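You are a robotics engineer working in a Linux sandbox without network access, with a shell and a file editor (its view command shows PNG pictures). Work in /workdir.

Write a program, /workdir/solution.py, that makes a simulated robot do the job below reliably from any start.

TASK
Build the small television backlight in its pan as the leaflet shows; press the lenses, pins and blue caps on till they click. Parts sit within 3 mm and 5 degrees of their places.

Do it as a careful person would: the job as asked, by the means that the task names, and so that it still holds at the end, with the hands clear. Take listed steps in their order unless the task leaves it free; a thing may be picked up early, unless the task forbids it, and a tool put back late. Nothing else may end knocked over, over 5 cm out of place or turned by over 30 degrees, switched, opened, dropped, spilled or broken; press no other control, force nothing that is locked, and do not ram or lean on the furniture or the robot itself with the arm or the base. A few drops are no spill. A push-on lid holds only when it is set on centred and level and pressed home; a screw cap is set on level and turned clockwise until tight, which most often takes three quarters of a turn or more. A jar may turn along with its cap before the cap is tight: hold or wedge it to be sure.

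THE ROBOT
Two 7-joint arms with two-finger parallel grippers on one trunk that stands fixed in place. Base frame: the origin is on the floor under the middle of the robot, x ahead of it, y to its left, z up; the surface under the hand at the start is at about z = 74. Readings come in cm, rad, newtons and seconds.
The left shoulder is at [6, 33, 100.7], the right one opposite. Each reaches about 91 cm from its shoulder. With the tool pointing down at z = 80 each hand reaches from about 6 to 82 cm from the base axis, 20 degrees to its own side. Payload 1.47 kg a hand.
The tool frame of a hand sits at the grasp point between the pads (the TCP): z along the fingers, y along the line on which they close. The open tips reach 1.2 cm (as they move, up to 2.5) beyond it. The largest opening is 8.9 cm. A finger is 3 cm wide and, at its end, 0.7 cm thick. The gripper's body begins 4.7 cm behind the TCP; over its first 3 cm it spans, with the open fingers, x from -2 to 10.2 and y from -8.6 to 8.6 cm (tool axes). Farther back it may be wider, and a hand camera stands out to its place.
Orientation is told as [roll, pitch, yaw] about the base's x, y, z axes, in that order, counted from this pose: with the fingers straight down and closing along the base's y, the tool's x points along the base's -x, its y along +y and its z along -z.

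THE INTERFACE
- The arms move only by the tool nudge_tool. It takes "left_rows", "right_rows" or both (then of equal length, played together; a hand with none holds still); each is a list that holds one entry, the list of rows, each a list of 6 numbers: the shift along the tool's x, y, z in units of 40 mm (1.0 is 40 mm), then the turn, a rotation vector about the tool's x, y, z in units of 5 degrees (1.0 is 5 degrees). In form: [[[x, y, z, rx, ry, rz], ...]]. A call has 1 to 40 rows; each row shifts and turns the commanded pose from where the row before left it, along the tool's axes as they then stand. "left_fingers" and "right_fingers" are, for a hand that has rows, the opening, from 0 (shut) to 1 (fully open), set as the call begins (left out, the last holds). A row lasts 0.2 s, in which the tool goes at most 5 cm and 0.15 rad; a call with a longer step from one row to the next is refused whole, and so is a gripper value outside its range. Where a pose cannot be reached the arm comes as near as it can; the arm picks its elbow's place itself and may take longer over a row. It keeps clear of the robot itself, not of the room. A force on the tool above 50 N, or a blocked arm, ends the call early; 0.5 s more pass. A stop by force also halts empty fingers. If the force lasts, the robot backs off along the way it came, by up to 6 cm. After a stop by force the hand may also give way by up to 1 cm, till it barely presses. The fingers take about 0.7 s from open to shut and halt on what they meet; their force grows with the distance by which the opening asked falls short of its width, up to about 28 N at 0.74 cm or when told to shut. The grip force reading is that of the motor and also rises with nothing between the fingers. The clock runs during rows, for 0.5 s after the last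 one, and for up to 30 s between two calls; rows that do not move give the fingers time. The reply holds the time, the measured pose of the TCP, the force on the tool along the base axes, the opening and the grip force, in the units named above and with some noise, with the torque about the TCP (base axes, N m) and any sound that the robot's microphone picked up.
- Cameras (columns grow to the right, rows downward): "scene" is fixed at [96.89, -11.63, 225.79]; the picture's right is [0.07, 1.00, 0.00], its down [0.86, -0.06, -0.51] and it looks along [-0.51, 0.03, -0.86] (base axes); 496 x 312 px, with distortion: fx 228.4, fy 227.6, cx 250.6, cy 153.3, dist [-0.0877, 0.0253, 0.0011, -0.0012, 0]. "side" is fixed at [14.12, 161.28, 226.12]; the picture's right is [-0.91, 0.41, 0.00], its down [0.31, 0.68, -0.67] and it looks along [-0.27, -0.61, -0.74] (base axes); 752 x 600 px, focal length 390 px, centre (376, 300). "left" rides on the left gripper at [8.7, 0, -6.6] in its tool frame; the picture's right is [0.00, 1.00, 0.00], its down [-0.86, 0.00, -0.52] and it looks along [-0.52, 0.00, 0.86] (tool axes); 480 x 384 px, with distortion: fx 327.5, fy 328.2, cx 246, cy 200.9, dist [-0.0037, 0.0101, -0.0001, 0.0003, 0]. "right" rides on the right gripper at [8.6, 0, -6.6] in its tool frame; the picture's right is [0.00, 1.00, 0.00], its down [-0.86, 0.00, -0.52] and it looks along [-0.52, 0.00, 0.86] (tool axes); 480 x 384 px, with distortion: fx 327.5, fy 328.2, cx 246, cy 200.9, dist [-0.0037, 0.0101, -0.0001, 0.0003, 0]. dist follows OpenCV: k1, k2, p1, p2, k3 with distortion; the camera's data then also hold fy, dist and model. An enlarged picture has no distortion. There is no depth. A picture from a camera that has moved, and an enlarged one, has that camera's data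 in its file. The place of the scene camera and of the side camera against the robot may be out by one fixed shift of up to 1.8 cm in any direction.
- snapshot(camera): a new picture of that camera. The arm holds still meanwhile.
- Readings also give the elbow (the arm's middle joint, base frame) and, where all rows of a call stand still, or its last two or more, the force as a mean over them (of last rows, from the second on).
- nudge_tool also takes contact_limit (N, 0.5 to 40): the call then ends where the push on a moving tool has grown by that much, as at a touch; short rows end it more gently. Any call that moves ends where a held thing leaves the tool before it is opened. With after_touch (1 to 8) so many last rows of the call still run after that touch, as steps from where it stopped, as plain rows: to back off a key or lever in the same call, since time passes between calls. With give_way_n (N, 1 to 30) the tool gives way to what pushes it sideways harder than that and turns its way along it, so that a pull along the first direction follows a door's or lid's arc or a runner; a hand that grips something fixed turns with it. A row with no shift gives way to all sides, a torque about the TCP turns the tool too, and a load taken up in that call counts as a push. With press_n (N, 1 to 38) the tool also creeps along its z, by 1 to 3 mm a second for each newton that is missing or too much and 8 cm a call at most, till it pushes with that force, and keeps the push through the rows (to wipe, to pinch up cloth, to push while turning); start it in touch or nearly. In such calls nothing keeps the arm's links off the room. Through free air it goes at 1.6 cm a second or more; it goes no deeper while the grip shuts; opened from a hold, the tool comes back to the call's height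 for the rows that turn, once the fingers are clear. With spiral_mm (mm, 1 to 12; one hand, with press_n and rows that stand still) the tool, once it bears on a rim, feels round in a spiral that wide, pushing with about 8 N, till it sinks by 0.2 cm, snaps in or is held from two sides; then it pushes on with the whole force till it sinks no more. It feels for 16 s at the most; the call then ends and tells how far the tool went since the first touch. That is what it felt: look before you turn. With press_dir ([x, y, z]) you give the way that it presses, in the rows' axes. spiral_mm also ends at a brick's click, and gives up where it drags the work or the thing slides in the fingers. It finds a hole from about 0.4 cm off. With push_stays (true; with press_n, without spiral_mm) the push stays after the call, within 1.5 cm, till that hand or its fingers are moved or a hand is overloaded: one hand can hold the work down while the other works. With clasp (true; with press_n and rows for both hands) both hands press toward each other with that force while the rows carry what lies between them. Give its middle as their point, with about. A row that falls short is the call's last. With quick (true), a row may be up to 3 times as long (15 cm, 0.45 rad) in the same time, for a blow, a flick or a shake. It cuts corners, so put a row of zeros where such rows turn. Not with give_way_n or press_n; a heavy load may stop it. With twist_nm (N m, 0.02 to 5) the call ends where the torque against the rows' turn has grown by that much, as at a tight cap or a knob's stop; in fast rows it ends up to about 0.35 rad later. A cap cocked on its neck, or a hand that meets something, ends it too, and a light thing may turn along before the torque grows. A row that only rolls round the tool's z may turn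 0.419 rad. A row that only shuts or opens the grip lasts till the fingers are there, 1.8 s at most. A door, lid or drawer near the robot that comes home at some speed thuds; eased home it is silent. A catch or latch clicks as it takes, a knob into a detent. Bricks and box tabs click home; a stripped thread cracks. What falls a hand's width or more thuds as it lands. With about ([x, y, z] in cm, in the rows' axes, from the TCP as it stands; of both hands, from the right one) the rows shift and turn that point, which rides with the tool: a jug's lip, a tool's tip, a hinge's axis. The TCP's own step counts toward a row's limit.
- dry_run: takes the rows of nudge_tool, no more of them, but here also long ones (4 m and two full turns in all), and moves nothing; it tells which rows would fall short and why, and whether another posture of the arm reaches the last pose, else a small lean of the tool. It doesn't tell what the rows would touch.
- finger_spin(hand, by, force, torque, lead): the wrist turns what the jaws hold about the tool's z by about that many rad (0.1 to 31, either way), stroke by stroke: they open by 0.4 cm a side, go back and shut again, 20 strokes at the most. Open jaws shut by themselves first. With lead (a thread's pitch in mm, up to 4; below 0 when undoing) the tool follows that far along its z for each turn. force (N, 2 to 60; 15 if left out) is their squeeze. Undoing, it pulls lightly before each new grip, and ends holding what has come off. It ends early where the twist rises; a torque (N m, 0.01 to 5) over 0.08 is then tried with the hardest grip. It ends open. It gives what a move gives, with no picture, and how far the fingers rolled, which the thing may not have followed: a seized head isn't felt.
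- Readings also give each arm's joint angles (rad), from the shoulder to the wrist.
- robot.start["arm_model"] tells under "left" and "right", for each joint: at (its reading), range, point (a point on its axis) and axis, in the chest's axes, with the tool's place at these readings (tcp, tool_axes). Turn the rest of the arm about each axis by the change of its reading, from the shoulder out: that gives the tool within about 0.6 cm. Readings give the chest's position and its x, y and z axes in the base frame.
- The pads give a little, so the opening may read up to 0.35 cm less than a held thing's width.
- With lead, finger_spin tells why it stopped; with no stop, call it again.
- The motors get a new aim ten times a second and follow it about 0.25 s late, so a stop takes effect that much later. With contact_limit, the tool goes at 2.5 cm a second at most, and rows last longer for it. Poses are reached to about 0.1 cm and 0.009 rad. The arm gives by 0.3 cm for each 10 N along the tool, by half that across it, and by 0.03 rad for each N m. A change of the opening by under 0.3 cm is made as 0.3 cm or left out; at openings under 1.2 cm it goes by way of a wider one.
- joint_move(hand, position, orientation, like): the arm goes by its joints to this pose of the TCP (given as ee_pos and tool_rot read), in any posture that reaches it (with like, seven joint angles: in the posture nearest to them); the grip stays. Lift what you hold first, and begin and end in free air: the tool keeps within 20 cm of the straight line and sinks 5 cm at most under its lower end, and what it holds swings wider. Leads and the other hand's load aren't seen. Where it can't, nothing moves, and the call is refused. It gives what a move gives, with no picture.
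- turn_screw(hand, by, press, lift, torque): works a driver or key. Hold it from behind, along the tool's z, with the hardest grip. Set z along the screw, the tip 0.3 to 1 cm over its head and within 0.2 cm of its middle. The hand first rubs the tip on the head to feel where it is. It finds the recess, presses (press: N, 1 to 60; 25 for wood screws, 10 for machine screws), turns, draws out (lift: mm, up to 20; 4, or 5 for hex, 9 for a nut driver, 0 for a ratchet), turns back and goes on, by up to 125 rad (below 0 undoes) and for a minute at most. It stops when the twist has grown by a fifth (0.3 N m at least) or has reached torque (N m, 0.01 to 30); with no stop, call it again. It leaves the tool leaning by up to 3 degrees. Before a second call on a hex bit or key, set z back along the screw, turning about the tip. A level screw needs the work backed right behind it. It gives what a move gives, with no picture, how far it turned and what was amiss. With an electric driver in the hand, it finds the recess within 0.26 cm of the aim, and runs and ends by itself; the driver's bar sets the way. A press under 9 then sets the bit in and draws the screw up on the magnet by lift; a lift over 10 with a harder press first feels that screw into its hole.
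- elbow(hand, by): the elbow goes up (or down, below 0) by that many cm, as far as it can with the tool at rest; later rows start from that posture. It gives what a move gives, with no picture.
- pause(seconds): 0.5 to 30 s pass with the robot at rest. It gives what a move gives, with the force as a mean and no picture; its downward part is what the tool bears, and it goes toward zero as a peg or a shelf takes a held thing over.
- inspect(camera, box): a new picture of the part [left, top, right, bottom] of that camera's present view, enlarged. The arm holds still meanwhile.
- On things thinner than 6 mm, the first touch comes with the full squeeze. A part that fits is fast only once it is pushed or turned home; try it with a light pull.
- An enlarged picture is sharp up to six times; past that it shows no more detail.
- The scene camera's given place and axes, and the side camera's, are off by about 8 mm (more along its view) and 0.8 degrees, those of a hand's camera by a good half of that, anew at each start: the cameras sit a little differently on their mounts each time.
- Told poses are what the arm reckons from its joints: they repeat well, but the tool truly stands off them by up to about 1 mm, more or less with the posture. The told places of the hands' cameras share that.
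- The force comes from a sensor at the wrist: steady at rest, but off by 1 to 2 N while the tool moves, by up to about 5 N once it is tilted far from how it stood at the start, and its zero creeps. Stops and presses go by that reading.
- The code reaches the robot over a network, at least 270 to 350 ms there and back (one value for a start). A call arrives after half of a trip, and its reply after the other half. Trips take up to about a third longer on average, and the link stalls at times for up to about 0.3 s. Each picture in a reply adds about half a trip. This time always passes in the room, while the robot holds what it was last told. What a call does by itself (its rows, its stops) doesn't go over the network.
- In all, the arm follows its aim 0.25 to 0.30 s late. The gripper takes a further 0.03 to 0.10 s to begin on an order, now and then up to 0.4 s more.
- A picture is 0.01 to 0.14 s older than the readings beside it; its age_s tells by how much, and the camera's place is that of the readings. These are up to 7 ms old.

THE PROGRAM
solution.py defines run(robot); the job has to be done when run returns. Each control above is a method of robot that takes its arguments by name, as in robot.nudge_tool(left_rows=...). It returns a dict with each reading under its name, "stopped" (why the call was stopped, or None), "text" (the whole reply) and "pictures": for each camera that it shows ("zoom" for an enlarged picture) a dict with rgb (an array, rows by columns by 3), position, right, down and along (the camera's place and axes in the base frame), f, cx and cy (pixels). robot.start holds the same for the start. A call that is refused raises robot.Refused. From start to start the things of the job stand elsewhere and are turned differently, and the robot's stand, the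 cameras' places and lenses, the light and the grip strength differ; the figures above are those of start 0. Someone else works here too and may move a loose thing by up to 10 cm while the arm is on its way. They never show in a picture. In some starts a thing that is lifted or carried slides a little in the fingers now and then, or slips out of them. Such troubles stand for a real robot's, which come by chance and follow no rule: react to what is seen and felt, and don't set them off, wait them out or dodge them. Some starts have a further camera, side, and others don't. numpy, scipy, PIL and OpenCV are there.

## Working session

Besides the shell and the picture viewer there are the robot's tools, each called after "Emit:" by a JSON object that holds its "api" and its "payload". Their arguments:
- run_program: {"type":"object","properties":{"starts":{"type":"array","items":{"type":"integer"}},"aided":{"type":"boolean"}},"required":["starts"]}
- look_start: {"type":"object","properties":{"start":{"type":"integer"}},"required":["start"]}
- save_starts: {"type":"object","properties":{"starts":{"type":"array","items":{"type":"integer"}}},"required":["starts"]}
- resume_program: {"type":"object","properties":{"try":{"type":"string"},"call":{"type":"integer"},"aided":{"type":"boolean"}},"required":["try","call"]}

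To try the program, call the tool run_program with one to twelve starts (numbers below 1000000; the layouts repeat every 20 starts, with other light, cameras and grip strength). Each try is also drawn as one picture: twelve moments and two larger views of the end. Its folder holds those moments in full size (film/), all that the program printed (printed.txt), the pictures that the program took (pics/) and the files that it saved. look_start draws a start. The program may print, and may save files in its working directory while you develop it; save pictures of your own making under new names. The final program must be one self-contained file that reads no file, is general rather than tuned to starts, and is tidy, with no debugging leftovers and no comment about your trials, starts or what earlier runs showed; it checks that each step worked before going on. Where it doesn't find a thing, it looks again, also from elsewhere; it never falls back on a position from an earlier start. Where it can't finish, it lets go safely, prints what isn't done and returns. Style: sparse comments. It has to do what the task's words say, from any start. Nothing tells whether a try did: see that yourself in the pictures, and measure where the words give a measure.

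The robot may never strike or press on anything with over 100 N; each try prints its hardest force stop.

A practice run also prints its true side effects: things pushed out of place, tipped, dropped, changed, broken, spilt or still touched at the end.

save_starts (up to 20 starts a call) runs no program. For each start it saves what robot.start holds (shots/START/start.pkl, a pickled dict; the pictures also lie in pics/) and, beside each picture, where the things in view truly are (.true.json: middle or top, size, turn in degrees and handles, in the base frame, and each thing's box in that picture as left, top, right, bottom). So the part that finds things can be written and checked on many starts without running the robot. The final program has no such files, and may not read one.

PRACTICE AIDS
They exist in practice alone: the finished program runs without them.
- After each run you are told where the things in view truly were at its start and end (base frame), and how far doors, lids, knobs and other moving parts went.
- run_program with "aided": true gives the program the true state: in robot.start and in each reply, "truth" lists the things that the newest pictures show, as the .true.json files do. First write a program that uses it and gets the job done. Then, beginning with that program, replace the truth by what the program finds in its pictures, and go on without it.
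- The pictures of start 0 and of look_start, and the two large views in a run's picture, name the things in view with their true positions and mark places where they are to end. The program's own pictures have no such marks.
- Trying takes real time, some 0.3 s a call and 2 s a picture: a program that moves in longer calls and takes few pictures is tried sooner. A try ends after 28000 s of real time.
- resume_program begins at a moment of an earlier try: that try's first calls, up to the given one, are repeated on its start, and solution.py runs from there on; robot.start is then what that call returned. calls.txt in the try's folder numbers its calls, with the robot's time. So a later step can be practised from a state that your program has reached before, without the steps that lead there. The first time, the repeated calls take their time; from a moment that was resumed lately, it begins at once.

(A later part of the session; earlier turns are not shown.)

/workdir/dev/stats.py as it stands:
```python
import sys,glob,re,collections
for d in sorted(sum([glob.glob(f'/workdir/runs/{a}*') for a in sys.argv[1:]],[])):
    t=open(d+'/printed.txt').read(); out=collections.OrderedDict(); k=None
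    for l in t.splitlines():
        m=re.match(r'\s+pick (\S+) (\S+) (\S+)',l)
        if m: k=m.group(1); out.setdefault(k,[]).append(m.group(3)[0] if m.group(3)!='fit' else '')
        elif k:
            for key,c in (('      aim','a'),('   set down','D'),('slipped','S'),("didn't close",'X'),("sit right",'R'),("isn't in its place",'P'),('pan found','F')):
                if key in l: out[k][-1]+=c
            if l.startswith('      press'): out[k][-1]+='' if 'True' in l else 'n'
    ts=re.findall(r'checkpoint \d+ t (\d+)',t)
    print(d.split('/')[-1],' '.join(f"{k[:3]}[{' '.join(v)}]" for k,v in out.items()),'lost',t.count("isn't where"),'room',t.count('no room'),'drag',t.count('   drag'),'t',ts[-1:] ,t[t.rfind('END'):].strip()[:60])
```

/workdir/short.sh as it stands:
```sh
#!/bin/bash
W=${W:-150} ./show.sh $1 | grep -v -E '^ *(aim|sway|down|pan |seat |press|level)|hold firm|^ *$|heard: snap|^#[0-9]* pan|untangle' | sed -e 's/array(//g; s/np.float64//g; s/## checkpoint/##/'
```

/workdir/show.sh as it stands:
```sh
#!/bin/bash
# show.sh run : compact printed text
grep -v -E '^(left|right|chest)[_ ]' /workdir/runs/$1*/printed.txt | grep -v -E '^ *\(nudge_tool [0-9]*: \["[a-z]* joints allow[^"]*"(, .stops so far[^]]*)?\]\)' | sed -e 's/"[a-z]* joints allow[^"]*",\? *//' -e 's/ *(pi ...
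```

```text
truly, at the end (base frame, cm): small backlight pan middle [68.5, -15.5, 76.3], turned -83.0 degrees; short light strip middle [69.3, -21.9, 74.9], turned 97.0 degrees; short light strip middle [66.4, -29.0, 76.2], turned -146.0 degrees; short light strip middle [67.8, -9.2, 74.9], turned -83.0 degrees; small white reflector middle [77.9, 24.5, 74.9], turned -130.0 degrees; small diffuser middle [77.5, -40.9, 76.1], turned -89.0 degrees; black panel frame middle [54.0, -36.8, 74.4], turned -92.0 degrees; round lens middle [66.1, -30.9, 74.4], turned -157.0 degrees; round lens middle [66.6, -22.2, 75.3], turned -119.0 degrees; round lens middle [72.0, -21.5, 75.3], turned -119.0 degrees; round lens middle [64.8, -27.2, 77.5], turned -146.0 degrees; round lens middle [70.5, -8.8, 75.3], turned -107.0 degrees; round lens middle [65.1, -9.5, 75.3], turned -107.0 degrees; white tray middle [64.6, 57.5, 75.2], turned -90.0 degrees; strip rest middle [54.3, -11.0, 74.8], turned -90.0 degrees; silver tuner middle [56.6, -63.1, 74.8], turned -90.0 degrees
truly, parts that move: white spares box inner wall turns from 90 (shut) to 0 (open) degrees: 0 at the start, 0 to 0 on the way, 0 at the end; white spares box right front ear turns from 90 (shut) to 0 (open) degrees: -0 at the start, -0 to -0 on the way, -0 at the end; white spares box front wall turns from 90 (shut) to 0 (open) degrees: -0 at the start, -0 to -0 on the way, -0 at the end
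                                                                                                                                                                                                                                                                                                                                                                                                                                                                                                                                                                                                                                                                                                                                                                                                                                                                                                                                                                                                                                                                                                                                                                                                                                                                                                                                                                                                                                                                                                                                                                                                                                                                                                                                                                                                                                                                                                                                                                                                                                                                                                                                                                                                                                                                                                                                                                                                                                                                                                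                     END {'lens': 1, 'reflector': 1, 'pin': 2, 'diffuser': 1, 'frame': 1, 'cap': 4}

start 71: the program ran to its end; ended at 757 s after 406 calls; force stops 0; side effects: none; picture: runs/022_start71/film.png
truly, at the start (base frame, cm): small backlight pan middle [66.1, -11.5, 76.3], turned -91.0 degrees; short light strip middle [58.6, 4.1, 74.8], turned -75.0 degrees; short light strip middle [73.7, 8.4, 75.2], turned 48.0 degrees; short light strip middle [58.6, 5.5, 74.8], turned -77.0 degrees; small white reflector middle [71.2, 17.0, 74.9], turned -2.0 degrees; small diffuser middle [70.2, -40.1, 76.1], turned -96.0 degrees; black panel frame middle [50.0, -41.7, 74.4], turned -96.0 degrees; round lens middle [48.6, 24.5, 75.8], turned -90.0 degrees; round lens middle [48.6, 20.5, 75.8], turned -90.0 degrees; round lens middle [48.6, 16.5, 75.8], turned -90.0 degrees; round lens middle [53.6, 24.5, 75.8], turned -90.0 degrees; round lens middle [53.6, 20.5, 75.8], turned -90.0 degrees; round lens middle [53.6, 16.5, 75.8], turned -90.0 degrees; support pin middle [41.2, 5.1, 74.5], turned 134.0 degrees; support pin middle [81.3, -4.4, 74.5], turned -63.0 degrees; blue push cap middle [42.8, 10.6, 74.6], turned 11.0 degrees
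truly, at the end (base frame, cm): small backlight pan middle [66.0, -11.6, 76.3], turned -91.0 degrees; short light strip middle [65.9, -18.0, 74.9], turned -91.0 degrees; short light strip middle [66.0, -11.6, 74.9], turned 89.0 degrees; short light strip middle [66.1, -5.2, 74.9], turned -91.0 degrees; small white reflector middle [66.0, -11.6, 75.7], turned -91.0 degrees; small diffuser middle [70.2, -40.0, 76.1], turned -96.0 degrees; black panel frame middle [50.0, -41.7, 74.4], turned -96.0 degrees; support pin middle [61.4, -54.0, 74.9], turned 133.0 degrees; black loudspeaker middle [60.6, -62.5, 74.9], turned -92.0 degrees; orange lens pack middle [69.6, -62.5, 75.0], turned -95.0 degrees; silver tuner middle [51.6, -63.1, 74.8], turned -90.0 degrees; white tray middle [59.6, 57.5, 75.2], turned -90.0 degrees; white spares box inner wall middle [62.1, -73.7, 74.1], turned to 0.0 degrees (shut 90.0, open 0.0); white spares box wall top middle [62.1, -76.4, 74.1], turned to -0.0 degrees (shut 90.0, open 0.0); white spares box front wall middle [62.1, -79.2, 74.1], turned to -0.0 degrees (shut 90.0, open 0.0); white spares box right front ear middle [51.0, -79.1, 74.1], turned to -0.0 degrees (shut 90.0, open 0.0)
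truly, parts that move: white spares box inner wall turns from 90 (shut) to 0 (open) degrees: 0 at the start, 0 to 0 on the way, 0 at the end; white spares box wall top turns from 90 (shut) to 0 (open) degrees: -0 at the start, -0 to -0 on the way, -0 at the end; white spares box left front ear turns from 90 (shut) to 0 (open) degrees: -0 at the start, -0 to -0 on the way, -0 at the end; white spares box front wall turns from 90 (shut) to 0 (open) degrees: -0 at the start, -0 to -0 on the way, -0 at the end; white spares box right front ear turns from 90 (shut) to 0 (open) degrees: -0 at the start, -0 to -0 on the way, -0 at the end
                                                                                                                                                                                                                                                                                                                                                                                                                                                                                                                                                                                                                                                                                                                                                                                                                                                                                                                                                                                                                                                                                                                                                                                                                                                                                                                                                                                                                                                                                                                                                                                                                                                                                                                                                                                                                               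                                                                                                                                                                                                                                                                                                                                                                                                                                                                                                                                                                                                                                                                                                                 END {'pin': 2, 'diffuser': 1, 'frame': 1, 'cap': 4}

start 72: the program ran to its end; ended at 1293 s after 660 calls; force stops 0; side effects: none; picture: runs/022_start72/film.png
truly, at the start (base frame, cm): small backlight pan middle [70.1, -11.0, 76.3], turned -90.0 degrees; short light strip middle [56.4, -26.4, 74.2], turned 118.0 degrees; short light strip middle [57.2, -0.2, 75.4], turned -166.0 degrees; short light strip middle [52.6, -8.1, 75.5], turned -42.0 degrees; small white reflector middle [86.1, 22.2, 74.9], turned 177.0 degrees; small diffuser middle [76.2, -38.3, 76.1], turned -86.0 degrees; black panel frame middle [55.6, -44.6, 74.4], turned 81.0 degrees; round lens middle [53.6, 24.5, 75.8], turned -90.0 degrees; round lens middle [53.6, 20.5, 75.8], turned -90.0 degrees; round lens middle [53.6, 16.5, 75.8], turned -90.0 degrees; round lens middle [58.6, 24.5, 75.8], turned -90.0 degrees; round lens middle [58.6, 20.5, 75.8], turned -90.0 degrees; round lens middle [58.6, 16.5, 75.8], turned -90.0 degrees; support pin middle [72.6, 9.0, 74.5], turned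 -83.0 degrees; support pin middle [46.9, 16.2, 74.5], turned -162.0 degrees; blue push cap middle [47.6, 13.2, 74.6], turned -52.0 degrees
truly, at the end (base frame, cm): small backlight pan middle [68.7, -10.2, 76.3], turned -94.0 degrees; short light strip middle [69.2, -3.9, 74.9], turned 86.0 degrees; short light strip middle [68.2, -16.6, 74.9], turned 85.0 degrees; small white reflector middle [68.7, -10.3, 75.7], turned 86.0 degrees; small diffuser middle [76.2, -38.3, 76.1], turned -86.0 degrees; black panel frame middle [55.6, -44.6, 74.4], turned 81.0 degrees; round lens middle [71.9, -4.1, 75.3], turned -125.0 degrees; support pin middle [55.6, -26.5, 74.9], turned 165.0 degrees; blue push cap middle [66.9, 23.9, 74.6], turned -140.0 degrees; silver tuner middle [56.6, -63.1, 74.8], turned -90.0 degrees; white tray middle [64.6, 57.5, 75.2], turned -90.0 degrees; black loudspeaker middle [65.6, -62.5, 74.9], turned -92.0 degrees; orange lens pack middle [74.6, -62.5, 75.0], turned -95.0 degrees; white spares box inner wall middle [67.1, -73.7, 74.1], turned to 0.0 degrees (shut 90.0, open 0.0); white spares box right front ear middle [56.0, -79.1, 74.1], turned to -0.0 degrees (shut 90.0, open 0.0); white spares box wall top middle [67.1, -76.4, 74.1], turned to -0.0 degrees (shut 90.0, open 0.0)
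truly, parts that move: white spares box inner wall turns from 90 (shut) to 0 (open) degrees: 0 at the start, 0 to 0 on the way, 0 at the end; white spares box right front ear turns from 90 (shut) to 0 (open) degrees: -0 at the start, -0 to -0 on the way, -0 at the end; white spares box front wall turns from 90 (shut) to 0 (open) degrees: -0 at the start, -0 to -0 on the way, -0 at the end; white spares box right side turns from 90 (shut) to 0 (open) degrees: 0 at the start, 0 to 0 on the way, 0 at the end; white spares box wall top turns from 90 (shut) to 0 (open) degrees: -0 at the start, -0 to -0 on the way, -0 at the end; white spares box left front ear turns from 90 (shut) to 0 (open) degrees: -0 at the start, -0 to -0 on the way, -0 at the end
                                                                                                                                                                                                                                                                                                                                                                                                                                                                                                                                                                                                                                                                                                                                                                                                                                                                                                                                                                                                                                                                                                                                                                                                                                                                                                                                                                                                                                                                                                                                                                                                                                                                                                        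                                                                                                                                                                                                                                                                                                                                                                                                                                                                                                                                                                                                                                                                                                                                                                                                                                        END {'pin': 1, 'diffuser': 1, 'frame': 1, 'cap': 4}

start 73: the program ran to its end; ended at 200 s after 124 calls; force stops 0; side effects: none; picture: runs/022_start73/film.png
truly, at the start (base frame, cm): small backlight pan middle [74.8, -17.7, 76.3], turned -93.0 degrees; short light strip middle [52.2, 12.9, 74.2], turned -179.0 degrees; short light strip middle [59.8, -19.1, 75.0], turned 176.0 degrees; short light strip middle [63.9, -40.0, 75.1], turned -132.0 degrees; small white reflector middle [78.8, 17.4, 74.9], turned -91.0 degrees; small diffuser middle [80.2, -45.4, 76.1], turned -94.0 degrees; black panel frame middle [61.9, -50.5, 74.4], turned 90.0 degrees; round lens middle [58.6, 19.5, 75.8], turned -90.0 degrees; round lens middle [58.6, 15.5, 75.8], turned -90.0 degrees; round lens middle [58.6, 11.5, 75.8], turned -90.0 degrees; round lens middle [63.6, 19.5, 75.8], turned -90.0 degrees; round lens middle [63.6, 15.5, 75.8], turned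 -90.0 degrees; round lens middle [63.6, 11.5, 75.8], turned -90.0 degrees; support pin middle [72.3, 22.2, 74.5], turned 33.0 degrees; support pin middle [69.3, 15.4, 74.5], turned 110.0 degrees; blue push cap middle [63.4, -27.3, 74.6], turned -155.0 degrees
truly, at the end (base frame, cm): small backlight pan middle [74.6, -17.7, 76.3], turned -92.0 degrees; short light strip middle [74.9, -11.3, 74.9], turned 88.0 degrees; short light strip middle [74.3, -25.5, 74.6], turned 88.0 degrees; short light strip middle [74.6, -17.7, 74.9], turned -92.0 degrees; small white reflector middle [78.8, 17.4, 74.9], turned -91.0 degrees; small diffuser middle [80.2, -45.4, 76.1], turned -94.0 degrees; black panel frame middle [61.9, -50.5, 74.4], turned 90.0 degrees; round lens middle [58.6, 19.5, 75.8], turned -90.0 degrees; round lens middle [58.6, 15.5, 75.8], turned -90.0 degrees; round lens middle [58.6, 11.5, 75.8], turned -90.0 degrees; round lens middle [63.6, 15.5, 75.8], turned -90.0 degrees; round lens middle [63.6, 11.5, 75.8], turned -90.0 degrees; support pin middle [72.3, 22.2, 74.5], turned 33.0 degrees; support pin middle [69.3, 15.4, 74.5], turned 110.0 degrees; blue push cap middle [65.9, -1.3, 75.4], turned 175.0 degrees; blue push cap middle [80.4, 3.2, 74.6], turned -110.0 degrees
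                                                                                                                                                                                                                                                                                                                                                                                                                                                                                                                                                                                                                                                                                                                                                                                                                                                                                                                                                                                                                                                                                                                                                                                                                                                                                                                                                                                                                                                                                                                                                                                                                                                                                                                                                                                                                                                                                                                                                                                                                                                                                                                                                                                                                                                                                                                                                                                                                                                                                                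         END {'strip': 1, 'lens': 6, 'reflector': 1, 'pin': 2, 'diffuser': 1, 'frame': 1, 'cap': 4}

start 74: the program ran to its end; ended at 1055 s after 555 calls; force stops 0; side effects: none; picture: runs/022_start74/film.png
truly, at the start (base frame, cm): small backlight pan middle [69.1, -17.8, 76.3], turned -92.0 degrees; short light strip middle [55.4, -38.8, 74.6], turned -85.0 degrees; short light strip middle [51.6, -34.9, 74.8], turned 66.0 degrees; short light strip middle [51.3, -51.8, 75.1], turned 52.0 degrees; small white reflector middle [80.5, 11.0, 74.9], turned 90.0 degrees; small diffuser middle [74.6, -44.5, 76.1], turned -90.0 degrees; black panel frame middle [56.5, -46.8, 74.4], turned -76.0 degrees; round lens middle [57.4, 18.9, 75.8], turned -88.0 degrees; round lens middle [57.6, 14.9, 75.8], turned -88.0 degrees; round lens middle [57.7, 10.9, 75.8], turned -88.0 degrees; round lens middle [62.4, 19.1, 75.8], turned -88.0 degrees; round lens middle [62.5, 15.1, 75.8], turned -88.0 degrees; round lens middle [62.7, 11.1, 75.8], turned -88.0 degrees; support pin middle [50.3, 19.3, 74.5], turned -42.0 degrees; support pin middle [53.4, 8.3, 74.5], turned 176.0 degrees; blue push cap middle [53.1, -1.4, 74.6], turned 3.0 degrees
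truly, at the end (base frame, cm): small backlight pan middle [69.0, -17.8, 76.3], turned -92.0 degrees; short light strip middle [69.0, -17.8, 74.9], turned 88.0 degrees; short light strip middle [69.2, -11.4, 74.9], turned 88.0 degrees; short light strip middle [68.8, -24.2, 74.9], turned 88.0 degrees; small white reflector middle [69.0, -17.8, 75.7], turned 88.0 degrees; small diffuser middle [69.0, -17.8, 76.9], turned 88.0 degrees; black panel frame middle [69.0, -17.8, 77.4], turned 88.0 degrees; blue push cap middle [75.2, -28.6, 78.5], turned -137.0 degrees; blue push cap middle [62.0, -28.2, 78.5], turned -155.0 degrees; silver tuner middle [56.6, -68.1, 74.8], turned -90.0 degrees; white tray middle [64.6, 52.5, 75.2], turned -90.0 degrees; black loudspeaker middle [65.6, -67.5, 74.9], turned -92.0 degrees; orange lens pack middle [74.6, -67.5, 75.0], turned -95.0 degrees; plate rest middle [74.6, -44.5, 75.0], turned -90.0 degrees; white spares box inner wall middle [67.1, -78.7, 74.1], turned to 0.0 degrees (shut 90.0, open 0.0); white spares box right front ear middle [56.0, -84.1, 74.1], turned to -0.0 degrees (shut 90.0, open 0.0)
truly, parts that move: white spares box inner wall turns from 90 (shut) to 0 (open) degrees: 0 at the start, 0 to 0 on the way, 0 at the end; white spares box right front ear turns from 90 (shut) to 0 (open) degrees: -0 at the start, -0 to -0 on the way, -0 at the end; white spares box wall top turns from 90 (shut) to 0 (open) degrees: -0 at the start, -0 to -0 on the way, -0 at the end
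                                                                                                                                                                                                                                                                                                                                                                                                                                                                                                                                                                                                                                                                                                                                                                                                                                                                                                                                                                                                                                                                                                                                                                                                                                                                                                                                                                                                                                                                                                                                                                                                                                                                                                                                                                                                                                                                                                                                                                                                                                                                                                                                                                                                                                                                                                                                                                                                                                                                                                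                                                                                             END {}

start 75: the program ran to its end; ended at 999 s after 535 calls; force stops 0; side effects: none; picture: runs/022_start75/film.png
truly, at the start (base frame, cm): small backlight pan middle [65.1, -6.0, 76.3], turned -90.0 degrees; short light strip middle [57.7, 27.1, 74.6], turned -174.0 degrees; short light strip middle [45.1, -11.5, 75.4], turned -164.0 degrees; short light strip middle [55.6, -27.5, 74.2], turned -76.0 degrees; small white reflector middle [75.1, 23.5, 74.9], turned -92.0 degrees; small diffuser middle [75.7, -35.5, 76.1], turned -80.0 degrees; black panel frame middle [55.1, -32.1, 74.4], turned 90.0 degrees; round lens middle [49.2, 30.9, 75.8], turned -89.0 degrees; round lens middle [49.2, 26.9, 75.8], turned -89.0 degrees; round lens middle [49.3, 22.9, 75.8], turned -89.0 degrees; round lens middle [54.2, 31.0, 75.8], turned -89.0 degrees; round lens middle [54.2, 27.0, 75.8], turned -89.0 degrees; round lens middle [54.3, 23.0, 75.8], turned -89.0 degrees; support pin middle [69.4, 10.3, 74.5], turned 72.0 degrees; support pin middle [45.9, 6.4, 74.5], turned 10.0 degrees; blue push cap middle [73.2, 11.0, 74.6], turned 165.0 degrees
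truly, at the end (base frame, cm): small backlight pan middle [64.7, -6.0, 76.3], turned -90.0 degrees; short light strip middle [64.7, 0.3, 74.9], turned -90.0 degrees; short light strip middle [64.7, -6.0, 74.9], turned -90.0 degrees; short light strip middle [64.8, -12.5, 74.9], turned -90.0 degrees; small white reflector middle [64.8, -6.1, 75.7], turned -89.0 degrees; small diffuser middle [64.7, -6.1, 76.9], turned 90.0 degrees; black panel frame middle [64.7, -6.1, 77.4], turned 90.0 degrees; blue push cap middle [71.3, 4.6, 78.5], turned 160.0 degrees; blue push cap middle [71.4, -16.6, 78.5], turned -126.0 degrees; silver tuner middle [51.6, -58.1, 74.8], turned -90.0 degrees; black loudspeaker middle [60.6, -57.5, 74.9], turned -92.0 degrees; white tray middle [59.6, 62.5, 75.2], turned -90.0 degrees; white spares box inner wall middle [62.1, -68.7, 74.1], turned to 0.0 degrees (shut 90.0, open 0.0); orange lens pack middle [69.6, -57.5, 75.0], turned -95.0 degrees; white spares box wall top middle [62.1, -71.4, 74.1], turned to -0.0 degrees (shut 90.0, open 0.0); white spares box right front ear middle [51.0, -74.1, 74.1], turned to -0.0 degrees (shut 90.0, open 0.0)
truly, parts that move: white spares box inner wall turns from 90 (shut) to 0 (open) degrees: 0 at the start, 0 to 0 on the way, 0 at the end; white spares box left front ear turns from 90 (shut) to 0 (open) degrees: -0 at the start, -0 to -0 on the way, -0 at the end; white spares box wall top turns from 90 (shut) to 0 (open) degrees: -0 at the start, -0 to -0 on the way, -0 at the end; white spares box right front ear turns from 90 (shut) to 0 (open) degrees: -0 at the start, -0 to -0 on the way, -0 at the end; white spares box front wall turns from 90 (shut) to 0 (open) degrees: -0 at the start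, -0 to -0 on the way, -0 at the end
                                                                                                                                                                                                                                                                                                                                                                                                                                                                                                                                                                                                                                                                                                                                                                                                                                                                                                                                                                                                                                                                                                                                                                                                                                                                                                                                                                                                                                                                                                                                                                                                                                                                                                                                                                                                                                                                                                                                                                                                                                                                                                                                                                                                                                                                                                                                                                                                                                                           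                                                                                                                                  END {}

start 76: the program ran to its end; ended at 1038 s after 540 calls; force stops 0; side effects: none; picture: runs/022_start76/film.png
truly, at the start (base frame, cm): small backlight pan middle [69.2, -16.4, 76.3], turned -87.0 degrees; short light strip middle [64.2, 7.2, 74.2], turned -1.0 degrees; short light strip middle [72.5, 6.7, 74.6], turned -97.0 degrees; short light strip middle [48.8, -25.4, 74.2], turned 22.0 degrees; small white reflector middle [72.6, 10.5, 74.9], turned -90.0 degrees; small diffuser middle [75.4, -45.2, 76.1], turned -100.0 degrees; black panel frame middle [56.6, -43.5, 74.4], turned -90.0 degrees; round lens middle [53.6, 19.5, 75.8], turned -90.0 degrees; round lens middle [53.6, 15.5, 75.8], turned -90.0 degrees; round lens middle [53.6, 11.5, 75.8], turned -90.0 degrees; round lens middle [58.6, 19.5, 75.8], turned -90.0 degrees; round lens middle [58.6, 15.5, 75.8], turned -90.0 degrees; round lens middle [58.6, 11.5, 75.8], turned -90.0 degrees; support pin middle [48.0, 5.4, 74.5], turned -15.0 degrees; support pin middle [46.6, -6.9, 74.5], turned -162.0 degrees; blue push cap middle [81.9, 4.6, 74.6], turned 92.0 degrees
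truly, at the end (base frame, cm): small backlight pan middle [68.9, -16.3, 76.3], turned -87.0 degrees; short light strip middle [68.8, -16.3, 74.9], turned 93.0 degrees; short light strip middle [68.5, -9.9, 74.9], turned -87.0 degrees; short light strip middle [69.2, -22.7, 74.9], turned 93.0 degrees; small white reflector middle [68.9, -16.4, 75.7], turned -87.0 degrees; small diffuser middle [75.6, -45.2, 76.1], turned -99.0 degrees; black panel frame middle [56.6, -43.5, 74.4], turned -90.0 degrees; support pin middle [55.6, -28.1, 74.9], turned 166.0 degrees; blue push cap middle [81.9, 4.6, 74.6], turned 92.0 degrees; blue push cap middle [81.3, -4.8, 74.6], turned -67.0 degrees; blue push cap middle [82.0, 0.8, 74.6], turned -32.0 degrees; silver tuner middle [56.6, -68.1, 74.8], turned -90.0 degrees; white tray middle [64.6, 52.5, 75.2], turned -90.0 degrees; black loudspeaker middle [65.6, -67.5, 74.9], turned -92.0 degrees; white spares box inner wall middle [67.1, -78.7, 74.1], turned to 0.0 degrees (shut 90.0, open 0.0); white spares box right front ear middle [56.0, -84.1, 74.1], turned to -0.0 degrees (shut 90.0, open 0.0)
truly, parts that move: white spares box left front ear turns from 90 (shut) to 0 (open) degrees: -0 at the start, -0 to -0 on the way, -0 at the end; white spares box inner wall turns from 90 (shut) to 0 (open) degrees: 0 at the start, 0 to 0 on the way, 0 at the end; white spares box right side turns from 90 (shut) to 0 (open) degrees: 0 at the start, 0 to 0 on the way, 0 at the end; white spares box left side turns from 90 (shut) to 0 (open) degrees: 0 at the start, 0 to 0 on the way, 0 at the end; white spares box right front ear turns from 90 (shut) to 0 (open) degrees: -0 at the start, -0 to -0 on the way, -0 at the end; white spares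 box wall top turns from 90 (shut) to 0 (open) degrees: -0 at the start, -0 to -0 on the way, -0 at the end; white spares box front wall turns from 90 (shut) to 0 (open) degrees: -0 at the start, -0 to -0 on the way, -0 at the end
                                                                                                                                                                                                                                                                                                                                                                                                                                                                                                                                                                                                                                                                                                                                                                                                                                                                                                                                                                                                                                                                                                                                                                                                                                                                                                                                                                                                                                                                                                                                                                                                                                                                                                                                                                                                                                                                                                                                                                                                                                                                                                                                                                                                                                                         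                                                                                                                                                                                                                                                                                       END {'pin': 1, 'diffuser': 1, 'frame': 1, 'cap': 4}

start 77: the program ran to its end; ended at 1243 s after 668 calls; force stops 0; side effects: none; picture: runs/022_start77/film.png
truly, at the start (base frame, cm): small backlight pan middle [68.6, -16.5, 76.3], turned -100.0 degrees; short light strip middle [46.9, -24.5, 75.6], turned 140.0 degrees; short light strip middle [73.9, 5.6, 74.2], turned -102.0 degrees; short light strip middle [48.5, -46.7, 74.2], turned 17.0 degrees; small white reflector middle [70.8, 15.5, 74.9], turned -4.0 degrees; small diffuser middle [69.4, -48.4, 76.1], turned -92.0 degrees; black panel frame middle [51.7, -49.8, 74.4], turned -92.0 degrees; round lens middle [48.6, 19.5, 75.8], turned -90.0 degrees; round lens middle [48.6, 15.5, 75.8], turned -90.0 degrees; round lens middle [48.6, 11.5, 75.8], turned -90.0 degrees; round lens middle [53.6, 19.5, 75.8], turned -90.0 degrees; round lens middle [53.6, 15.5, 75.8], turned -90.0 degrees; round lens middle [53.6, 11.5, 75.8], turned -90.0 degrees; support pin middle [65.6, 9.1, 74.5], turned 107.0 degrees; support pin middle [43.2, 10.7, 74.5], turned 105.0 degrees; blue push cap middle [55.2, 24.5, 74.6], turned -71.0 degrees
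truly, at the end (base frame, cm): small backlight pan middle [67.4, -15.8, 76.3], turned -97.0 degrees; short light strip middle [68.2, -9.5, 74.9], turned -97.0 degrees; short light strip middle [67.4, -15.8, 74.9], turned -97.0 degrees; short light strip middle [66.6, -22.1, 74.9], turned 83.0 degrees; small white reflector middle [67.4, -15.8, 75.7], turned -98.0 degrees; small diffuser middle [67.4, -15.8, 76.9], turned 83.0 degrees; black panel frame middle [67.4, -15.8, 77.4], turned 83.0 degrees; blue push cap middle [72.7, -27.1, 78.5], turned 77.0 degrees; blue push cap middle [62.1, -4.5, 78.5], turned -76.0 degrees; blue push cap middle [59.6, -25.5, 78.5], turned -32.0 degrees; white tray middle [59.6, 52.5, 75.2], turned -90.0 degrees; silver tuner middle [51.6, -68.1, 74.8], turned -90.0 degrees; black loudspeaker middle [60.6, -67.5, 74.9], turned -92.0 degrees; orange lens pack middle [69.6, -67.5, 75.0], turned -95.0 degrees; plate rest middle [69.4, -48.4, 75.0], turned -92.0 degrees; white spares box inner wall middle [62.1, -78.7, 74.1], turned to 0.0 degrees (shut 90.0, open 0.0)
truly, parts that move: white spares box inner wall turns from 90 (shut) to 0 (open) degrees: 0 at the start, 0 to 0 on the way, 0 at the end; white spares box wall top turns from 90 (shut) to 0 (open) degrees: -0 at the start, -0 to -0 on the way, -0 at the end; white spares box right front ear turns from 90 (shut) to 0 (open) degrees: -0 at the start, -0 to -0 on the way, -0 at the end
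                                                                                                                                                                                                                                                                                                                                                                                                                                                                                                                                                                                                                                                                                                                                                                                                                                                                                                                                                                                                                                                                                                                                                                                                                                                                                                                                                                                                                                                                                                                                                                                                                                                                                                                                                                                                                                                                                                                                                                                                                                                                                                                                                                                                                                                                                                                                                                                                                                                                                                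                                                                                             END {}

start 78: the program ran to its end; ended at 972 s after 504 calls; force stops 0; side effects: none; picture: runs/022_start78/film.png
truly, at the start (base frame, cm): small backlight pan middle [69.7, -11.9, 76.3], turned -91.0 degrees; short light strip middle [47.9, -21.8, 74.2], turned 79.0 degrees; short light strip middle [54.9, -20.0, 75.5], turned -172.0 degrees; short light strip middle [46.4, -1.7, 74.2], turned 170.0 degrees; small white reflector middle [75.0, 9.1, 74.9], turned -2.0 degrees; small diffuser middle [75.1, -42.5, 76.1], turned -96.0 degrees; black panel frame middle [57.1, -43.3, 74.4], turned 108.0 degrees; round lens middle [53.6, 24.5, 75.8], turned -90.0 degrees; round lens middle [53.6, 20.5, 75.8], turned -90.0 degrees; round lens middle [53.6, 16.5, 75.8], turned -90.0 degrees; round lens middle [58.6, 24.5, 75.8], turned -90.0 degrees; round lens middle [58.6, 20.5, 75.8], turned -90.0 degrees; round lens middle [58.6, 16.5, 75.8], turned -90.0 degrees; support pin middle [54.2, 4.2, 75.3], turned 24.0 degrees; support pin middle [47.7, 30.7, 74.5], turned 113.0 degrees; blue push cap middle [47.8, 7.6, 74.6], turned -28.0 degrees
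truly, at the end (base frame, cm): small backlight pan middle [69.4, -11.8, 76.3], turned -90.0 degrees; short light strip middle [69.3, -18.2, 74.9], turned 90.0 degrees; short light strip middle [69.4, -5.4, 74.9], turned -90.0 degrees; short light strip middle [69.3, -11.8, 74.9], turned 90.0 degrees; small white reflector middle [69.3, -11.8, 75.7], turned -90.0 degrees; small diffuser middle [75.1, -42.5, 76.1], turned -96.0 degrees; black panel frame middle [57.1, -43.3, 74.4], turned 108.0 degrees; round lens middle [66.6, -11.8, 75.3], turned -129.0 degrees; round lens middle [66.7, -5.4, 75.3], turned -109.0 degrees; round lens middle [72.1, -5.4, 75.3], turned -120.0 degrees; round lens middle [72.0, -11.8, 75.3], turned -120.0 degrees; round lens middle [66.6, -18.2, 75.3], turned -45.0 degrees; support pin middle [55.5, -26.6, 74.9], turned 164.0 degrees; blue push cap middle [81.4, -9.5, 74.6], turned 86.0 degrees; blue push cap middle [64.0, 26.5, 74.6], turned 161.0 degrees; blue push cap middle [79.9, 19.3, 74.6], turned -52.0 degrees
truly, parts that move: white spares box inner wall turns from 90 (shut) to 0 (open) degrees: 0 at the start, 0 to 0 on the way, 0 at the end; white spares box right front ear turns from 90 (shut) to 0 (open) degrees: -0 at the start, -0 to -0 on the way, -0 at the end; white spares box wall top turns from 90 (shut) to 0 (open) degrees: -0 at the start, -0 to -0 on the way, -0 at the end; white spares box front wall turns from 90 (shut) to 0 (open) degrees: -0 at the start, -0 to -0 on the way, -0 at the end
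                                                                                                                                                                                                                                                                                                                                                                                                                                                                                                                                                                                                                                                                                                                                                                                                                                                                                                                                                                                                                                                                                                                                                                                                                                                                                                                                                                                                                                                                                                                                                                                                                                                                                                                                                                                                                                                                                                                                                                                                                                                                                                                                                                                                                                                                                                                                                                                                                                                                                                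                                                END {'pin': 1, 'diffuser': 1, 'frame': 1, 'cap': 4}

start 79: the program ran to its end; ended at 1040 s after 537 calls; force stops 0; side effects: none; picture: runs/022_start79/film.png
truly, at the start (base frame, cm): small backlight pan middle [68.3, -26.9, 76.3], turned 86.0 degrees; short light strip middle [68.5, -10.2, 75.3], turned 63.0 degrees; short light strip middle [50.5, -53.1, 74.7], turned -80.0 degrees; small white reflector middle [65.7, -2.5, 74.9], turned -88.0 degrees; small diffuser middle [75.4, -57.3, 76.1], turned -108.0 degrees; black panel frame middle [53.1, -57.4, 74.4], turned -81.0 degrees; round lens middle [48.6, 9.5, 75.8], turned -90.0 degrees; round lens middle [48.6, 5.5, 75.8], turned -90.0 degrees; round lens middle [48.6, 1.5, 75.8], turned -90.0 degrees; round lens middle [53.6, 9.5, 75.8], turned -90.0 degrees; round lens middle [53.6, 5.5, 75.8], turned -90.0 degrees; round lens middle [53.6, 1.5, 75.8], turned -90.0 degrees; support pin middle [52.0, -15.1, 74.5], turned 166.0 degrees; support pin middle [40.8, -11.8, 74.5], turned -166.0 degrees; blue push cap middle [48.6, -10.5, 75.4], turned -44.0 degrees; blue push cap middle [66.7, 10.9, 74.6], turned 135.0 degrees
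truly, at the end (base frame, cm): small backlight pan middle [67.3, -27.0, 76.3], turned 87.0 degrees; short light strip middle [67.3, -27.0, 74.9], turned 87.0 degrees; small white reflector middle [67.2, -27.2, 75.7], turned -93.0 degrees; small diffuser middle [67.4, -27.0, 76.9], turned -93.0 degrees; black panel frame middle [67.4, -27.0, 77.4], turned 87.0 degrees; blue push cap middle [61.3, -16.1, 78.5], turned -56.0 degrees; blue push cap middle [60.2, -37.3, 78.5], turned -72.0 degrees; white tray middle [59.6, 42.5, 75.2], turned -90.0 degrees; silver tuner middle [51.6, -78.1, 74.8], turned -90.0 degrees; black loudspeaker middle [60.6, -77.5, 74.9], turned -92.0 degrees; plate rest middle [75.4, -57.3, 75.0], turned -108.0 degrees; orange lens pack middle [69.6, -77.5, 75.0], turned -95.0 degrees; white spares box inner wall middle [62.1, -88.7, 74.1], turned to 0.0 degrees (shut 90.0, open 0.0); strip rest middle [49.3, -26.0, 74.8], turned -90.0 degrees; white spares box front wall middle [62.1, -94.2, 74.1], turned to -0.0 degrees (shut 90.0, open 0.0)
truly, parts that move: white spares box inner wall turns from 90 (shut) to 0 (open) degrees: 0 at the start, 0 to 0 on the way, 0 at the end; white spares box front wall turns from 90 (shut) to 0 (open) degrees: -0 at the start, -0 to -0 on the way, -0 at the end
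                                                                                                                                                                                                                                                                                                                                                                                                                                                                                                                                                                                                                                                                                                                                                                                                                                                                                                                                                                                                                                                                                                                                                                                                                                                                                                                                                                                                                                                                                                                                                                                                                                                                                                                                                                                                                                                                                                                                                                                                                                                                                                                                                                                                                                                                                                                                                                                                                                                                                                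                                                                                             END {}
```

```bash
cd /workdir; python3 dev/stats.py 022; ./short.sh 022_start78 | tail -45
```

```text
022_start68 str[D a a aa] len[a a a a a sD sD sD a] ref[a] pin[tD sD tD an an] dif[FaR aR aR] lost 6 room 1 drag 1 t ['1092'] END {'diffuser': 1, 'frame': 1, 'cap': 4}
022_start69 str[a S X X] lost 2 room 1 drag 0 t ['338'] END {'strip': 2, 'lens': 6, 'reflector': 1, 'pin': 2, 'diffu
022_start70 str[a D D a a] len[a a a a a annFannFannD sX X] lost 3 room 2 drag 1 t ['724'] END {'lens': 1, 'reflector': 1, 'pin': 2, 'diffuser': 1, 'fr
022_start71 str[S D a a a] len[a a a a a a] ref[a] pin[sD tD tD sD tD] lost 2 room 1 drag 1 t ['731'] END {'pin': 2, 'diffuser': 1, 'frame': 1, 'cap': 4}
022_start72 str[a aD aaa a] len[a a X X a a tD a annannannannD a] ref[a] pin[tD tD a] lost 6 room 1 drag 0 t ['1145'] END {'pin': 1, 'diffuser': 1, 'frame': 1, 'cap': 4}
022_start73 str[a S a] lost 0 room 7 drag 0 t ['195'] END {'strip': 1, 'lens': 6, 'reflector': 1, 'pin': 2, 'diffu
022_start74 str[a a a] len[a a a a S a S a] ref[a] pin[tD tD a a] dif[a] fra[a] cap[tD tD a a a a] lost 1 room 0 drag 0 t ['1050'] END {}
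022_start75 str[a a a] len[a a a a sD a sD a] ref[a] pin[tD tD sD a a] cap[D a a a a] dif[a] fra[a] lost 1 room 0 drag 0 t ['996'] END {}
022_start76 str[a a X a] len[a a a a a a] ref[a] pin[tX tDS tD a tD] lost 5 room 1 drag 1 t ['900'] END {'pin': 1, 'diffuser': 1, 'frame': 1, 'cap': 4}
022_start77 str[a a a] len[sD a a a sD a sD sD a sD sD a] ref[a] pin[tD tD a tD a] dif[a] fra[a] cap[anna a a a] lost 1 room 5 drag 2 t ['1240'] END {}
022_start78 str[D a a D a] len[S a a a a a sD sD a] ref[a] pin[sD tD a sD tD] lost 4 room 0 drag 0 t ['949'] END {'pin': 1, 'diffuser': 1, 'frame': 1, 'cap': 4}
022_start79 str[a a S a] len[a a a a a a] ref[a] pin[tD tD a anna] dif[D a] fra[a] cap[a a a a] lost 0 room 0 drag 0 t ['1038'] END {}
## 336 t 630 done 10
#77 #78 round .56 106 .57 [47.55 30.75 74.51] [47.55 30.75 74.52]
 pick pin left shift 18.5 [48.3 30.8 76.8] [1. 7. .]
 short -.05 False width 1.36 [ . -.4 .2]
 set down [48.12 -.13 76.69] [-75. 6.99 .11] 105.70
## 353 t 663 done 10
#80 #81 round .72 107 .72 [47.85 .4 74.53] [47.85 .41 74.54]
 pick pin right turn 10.0 [47.6 1.7 76.7] [100. -. .]
 short .01 False width .84 [.6 . .5]
 set down [48.43 .07 76.88] [-45. 68. -.] 38.11
## 370 t 704 done 10
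#83 #84 round .59 39 .58 [49.32 -.96 74.99] [49.3 -.95 74.98]
 pick pin left fit 2.5 [50.4 -2.1 77. ] [-49. -10. .]
 short -.02 False width .84 [-.1 -.5 .2]
## 394 t 747 done 11
#88 #89 round .17 124 .1 [ 44.31 -19.87 73.69] [ 44.39 -19.94 74.56]
pin: it isn't where it was seen
#90 #91 #92 search pin []
#93 #94 #95 #96 (nudge_tool 417: ['right hand out of reach, approached as far as the arm can: row 12 (row 12: the arm is stretched; short by 3.6 cm an
#97 #98 #99 #100 (nudge_tool 425: ['right hand out of reach, approached as far as the arm can: row 4 (row 4: joint 7 at its end (1 is at the shoulder)
#101 #102 search pin [([53.7, 3.7, 75.7]), (.45))]
## 432 t 825 done 11
#103 #104 round .79 106 .79 [54.01 4.12 75.24] [54.01 4.13 75.25]
 pick pin right shift 20.3 [53.8 3.7 77.8] [75. 25. .]
 short -.08 False width 1.36 [.7 .1 .3]
 set down [48.97 -.87 77.04] [-. 25.1 -.11] 105.99
## 448 t 869 done 11
#106 #107 round .65 106 .65 [49.63 -.64 74.59] [49.64 -.64 74.59]
 pick pin left turn 10.1 [50.8 -1.2 76.7] [-24. -. .]
 short .11 False width .84 [ .1 -.4 .4]
 set down [ 53.9 -26.53 76.93] [ . 68. .] 38.00
## 467 t 907 done 11
#110 round .46 40 .45 [ 55.42 -26.48 75.06] [ 55.4 -26.48 75.03]
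pin: it isn't where it was seen
#111 #112 #113 search pin [([ 54.9, -26.5, 74.4]), (.77))]
## 482 t 933 done 11
#114 #115 round .43 39 .42 [ 55.28 -26.47 74.89] [ 55.27 -26.47 74.89]
pin: it isn't where it was seen
#116 #117 #118 search pin [([ 54.8, -26.5, 74.4]), (.65))]
## 493 t 949 done 11
#119 #120 round .42 39 .41 [ 55.26 -26.46 74.88] [ 55.25 -26.46 74.87]
pin: it isn't where it was seen
#121 #122 #123 search pin [([ 54.9, -26.4, 74.4]), (.57))]
dev abort
 END {'pin': 1, 'diffuser': 1, 'frame': 1, 'cap': 4}
```

```bash
cd /workdir && for s in 71 72 76; do echo "=== $s"; ./short.sh 022_start$s | awk '/done 10/{f=1} f' | grep -v nudge_tool | cut -c1-130| tail -42; done
```

```text
=== 71
## 314 t 577 done 10
#74 #75 round .8 106 .8 [81.29 -4.44 74.57] [81.29 -4.44 74.57]
 pick pin right shift 18.3 [80.6 -4.7 77.1] [16. 32. .]
 short .03 False width 1.35 [.8 1. .1]
 set down [ 60.62 -55.16 77.17] [15. 32.03 -.11] 105.89
## 332 t 616 done 10
#77 #78 round .74 106 .74 [41.19 4.9 74.42] [41.19 4.9 74.43]
 pick pin right turn 9.9 [41.7 6.1 76.6] [67. -. .]
 short .03 False width .84 [.4 .1 .4]
 set down [59.5 6.99 77.35] [-45. 58. .] 39.54
## 349 t 650 done 10
#80 #81 round .59 106 .58 [ 61.5 -55.19 74.43] [ 61.51 -55.18 74.43]
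 pick pin right turn 9.9 [ 62.8 -55. 76.6] [ 9. -. .]
 short .04 False width .84 [.5 .4 .6]
 set down [ 63.01 -53.56 77.11] [-90. 68. .] 38.22
## 365 t 682 done 10
#83 #84 round .0 39 .0 [ 63.54 -53.95 75.02] [ 63.59 -53.87 74.93]
pin: it isn't where it was seen
#85 #86 #87 search pin [([ 62.9, -56.6, 74.6]), (.76))]
## 375 t 699 done 10
#88 #89 round .73 106 .73 [ 62.9 -57.19 74.51] [ 62.9 -57.19 74.51]
 pick pin right shift 18.6 [ 62.9 -56.9 76.8] [-85. 7. .]
 short .05 False width 1.35 [.5 .1 .2]
 set down [ 62.7 -54.91 76.91] [-15. 7.28 . ] 105.99
## 391 t 731 done 10
#91 #92 round .59 107 .59 [ 62.95 -55.08 74.53] [ 62.95 -55.08 74.53]
 pick pin right turn 9.9 [ 64.2 -55.4 76.7] [-15. -. .]
 short .01 False width .87 [.4 .4 .1]
 set down [ 61.44 -53.48 76.76] [-90. 66. .] 39.88
dev abort
 END {'pin': 2, 'diffuser': 1, 'frame': 1, 'cap': 4}
=== 72
## 437 t 847 done 10
#106 #107 round .77 106 .77 [46.93 16.28 74.62] [46.93 16.28 74.61]
 pick pin left turn 11.6 [46.1 15.2 76.7] [-127. -. .]
 short .15 True width .84 [-.1 -.1 .2]
 set down [ 58.92 -28.43 76.99] [-45. 64. .] 42.00
## 454 t 884 done 10
#109 #110 round .72 106 .72 [72.71 9.18 74.55] [72.71 9.18 74.54]
 pick pin left turn 11.4 [72.1 8. 76.7] [-118. -. .]
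 short .05 False width .84 [ . -.4 .1]
 set down [ 53.96 -26.5 76.92] [ . 68. .] 37.88
## 471 t 921 done 10
#112 #113 round .64 39 .63 [ 59.84 -29.58 74.9 ] [ 59.83 -29.56 74.89]
 pick pin right fit 2.5 [ 61. -30.7 76.9] [-44. -10. .]
 short .04 False width .84 [ .6 -.3 .4]
## 495 t 966 done 11
#117 #118 round .5 40 .49 [ 55.48 -26.5 74.88] [ 55.48 -26.5 74.88]
pin: it isn't where it was seen
#119 #120 #121 search pin [([ 55. , -26.4, 74.4]), (.78))]
## 506 t 982 done 11
#122 #123 round .46 40 .45 [ 55.5 -26.41 74.89] [ 55.49 -26.41 74.89]
pin: it isn't where it was seen
#124 #125 #126 search pin [([ 55. , -26.3, 74.3]), (.65))]
## 519 t 1002 done 11
#127 #128 round .45 40 .44 [ 55.5 -26.43 74.91] [ 55.49 -26.43 74.91]
pin: it isn't where it was seen
#129 #130 #131 search pin [([ 55. , -26.3, 74.3]), (.52))]
## 529 t 1018 done 11
#132 #133 round .46 40 .45 [ 55.49 -26.43 74.9 ] [ 55.49 -26.43 74.91]
pin: it isn't where it was seen
#134 #135 #136 search pin []
#137 #138 #139 #140 #141 #142 #143 #144 #145 #146 search pin []
#147 #148 #149 #150 #151 #152 #153 #154 #155 #156 #157 #158 #159 #160 #161 #162 #163 search pin []
## 598 t 1145 done 11
#164 #165 #166 #167 #168 #169 #170 #171 #172 #173 search pin []
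#174 #175 #176 #177 #178 #179 #180 #181 #182 #183 #184 #185 #186 #187 #188 #189 #190 search pin []
 END {'pin': 1, 'diffuser': 1, 'frame': 1, 'cap': 4}
=== 76
#68 #69 round .75 106 .75 [46.63 -6.75 74.51] [46.63 -6.75 74.51]
 pick pin left turn 10.0 [46.5 -8.1 76.6] [-94. -. .]
 short -.03 False width .80 [-.4 -.2 -.7]
 set down [ 54.08 -28. 77. ] [ . 68. .] 37.99
pin: it slipped out of the fingers
#71 #72 #73 search pin [([ 52.3, -23.1, 75.5]), (.52))]
## 316 t 605 done 10
#74 #75 round .65 107 .64 [ 52.63 -23.59 75.37] [ 52.63 -23.6 75.37]
 pick pin right turn 10.1 [ 53.1 -24.8 77.5] [-68. -. .]
 short .05 False width .83 [.1 .5 .3]
 set down [ 63.4 -58.06 77. ] [-105. 68. .] 38.40
## 332 t 641 done 10
#77 #78 round .7 40 .69 [ 63.27 -59.54 74.91] [ 63.27 -59.54 74.93]
 pick pin right fit 3.6 [ 63.4 -60.8 77.2] [-84. -. .]
 short .04 False width .83 [.3 .5 .6]
## 352 t 677 done 11
#82 #83 round .76 107 .76 [47.82 5.61 74.58] [47.82 5.61 74.58]
 pick pin left turn 15.3 [48.7 4.6 76.7] [-50. -. .]
 short .03 False width .83 [-.4 -.3 -.9]
 set down [ 53.95 -28. 76.83] [ . 68. .] 38.22
## 369 t 712 done 11
#85 #86 round .44 40 .43 [ 55.38 -28.02 74.9 ] [ 55.37 -28.01 74.9 ]
pin: it isn't where it was seen
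#87 #88 #89 search pin [([ 55. , -28. , 74.4]), (.72))]
## 381 t 730 done 11
#90 #91 round .43 40 .42 [ 55.43 -28.02 74.94] [ 55.42 -28.02 74.93]
pin: it isn't where it was seen
#92 #93 #94 search pin [([ 55. , -28. , 74.4]), (.63))]
## 395 t 754 done 11
#95 #96 round .43 39 .43 [ 55.48 -28.03 74.99] [ 55.46 -28.03 74.98]
pin: it isn't where it was seen
#97 #98 #99 search pin [([ 55. , -28. , 74.4]), (.51))]
## 406 t 772 done 11
#100 #101 round .43 40 .42 [ 55.44 -28.02 74.97] [ 55.42 -28.02 74.95]
pin: it isn't where it was seen
#102 #103 #104 search pin []
#105 #106 #107 #108 #109 #110 #111 #112 #113 #114 search pin []
#115 #116 #117 #118 #119 #120 #121 #122 #123 #124 #125 #126 #127 #128 #129 #130 #131 search pin []
## 478 t 900 done 11
#132 #133 #134 #135 #136 #137 #138 #139 #140 #141 search pin []
#148 #149 #150 #151 #152 #153 #154 #155 #156 #157 #158 search pin []
 END {'pin': 1, 'diffuser': 1, 'frame': 1, 'cap': 4}
```

```bash
cd /workdir && python3 dev/rv.py 022_start78 4 0.8 83 84 110 111 114 115 119 120
```

```text
(no output)
```

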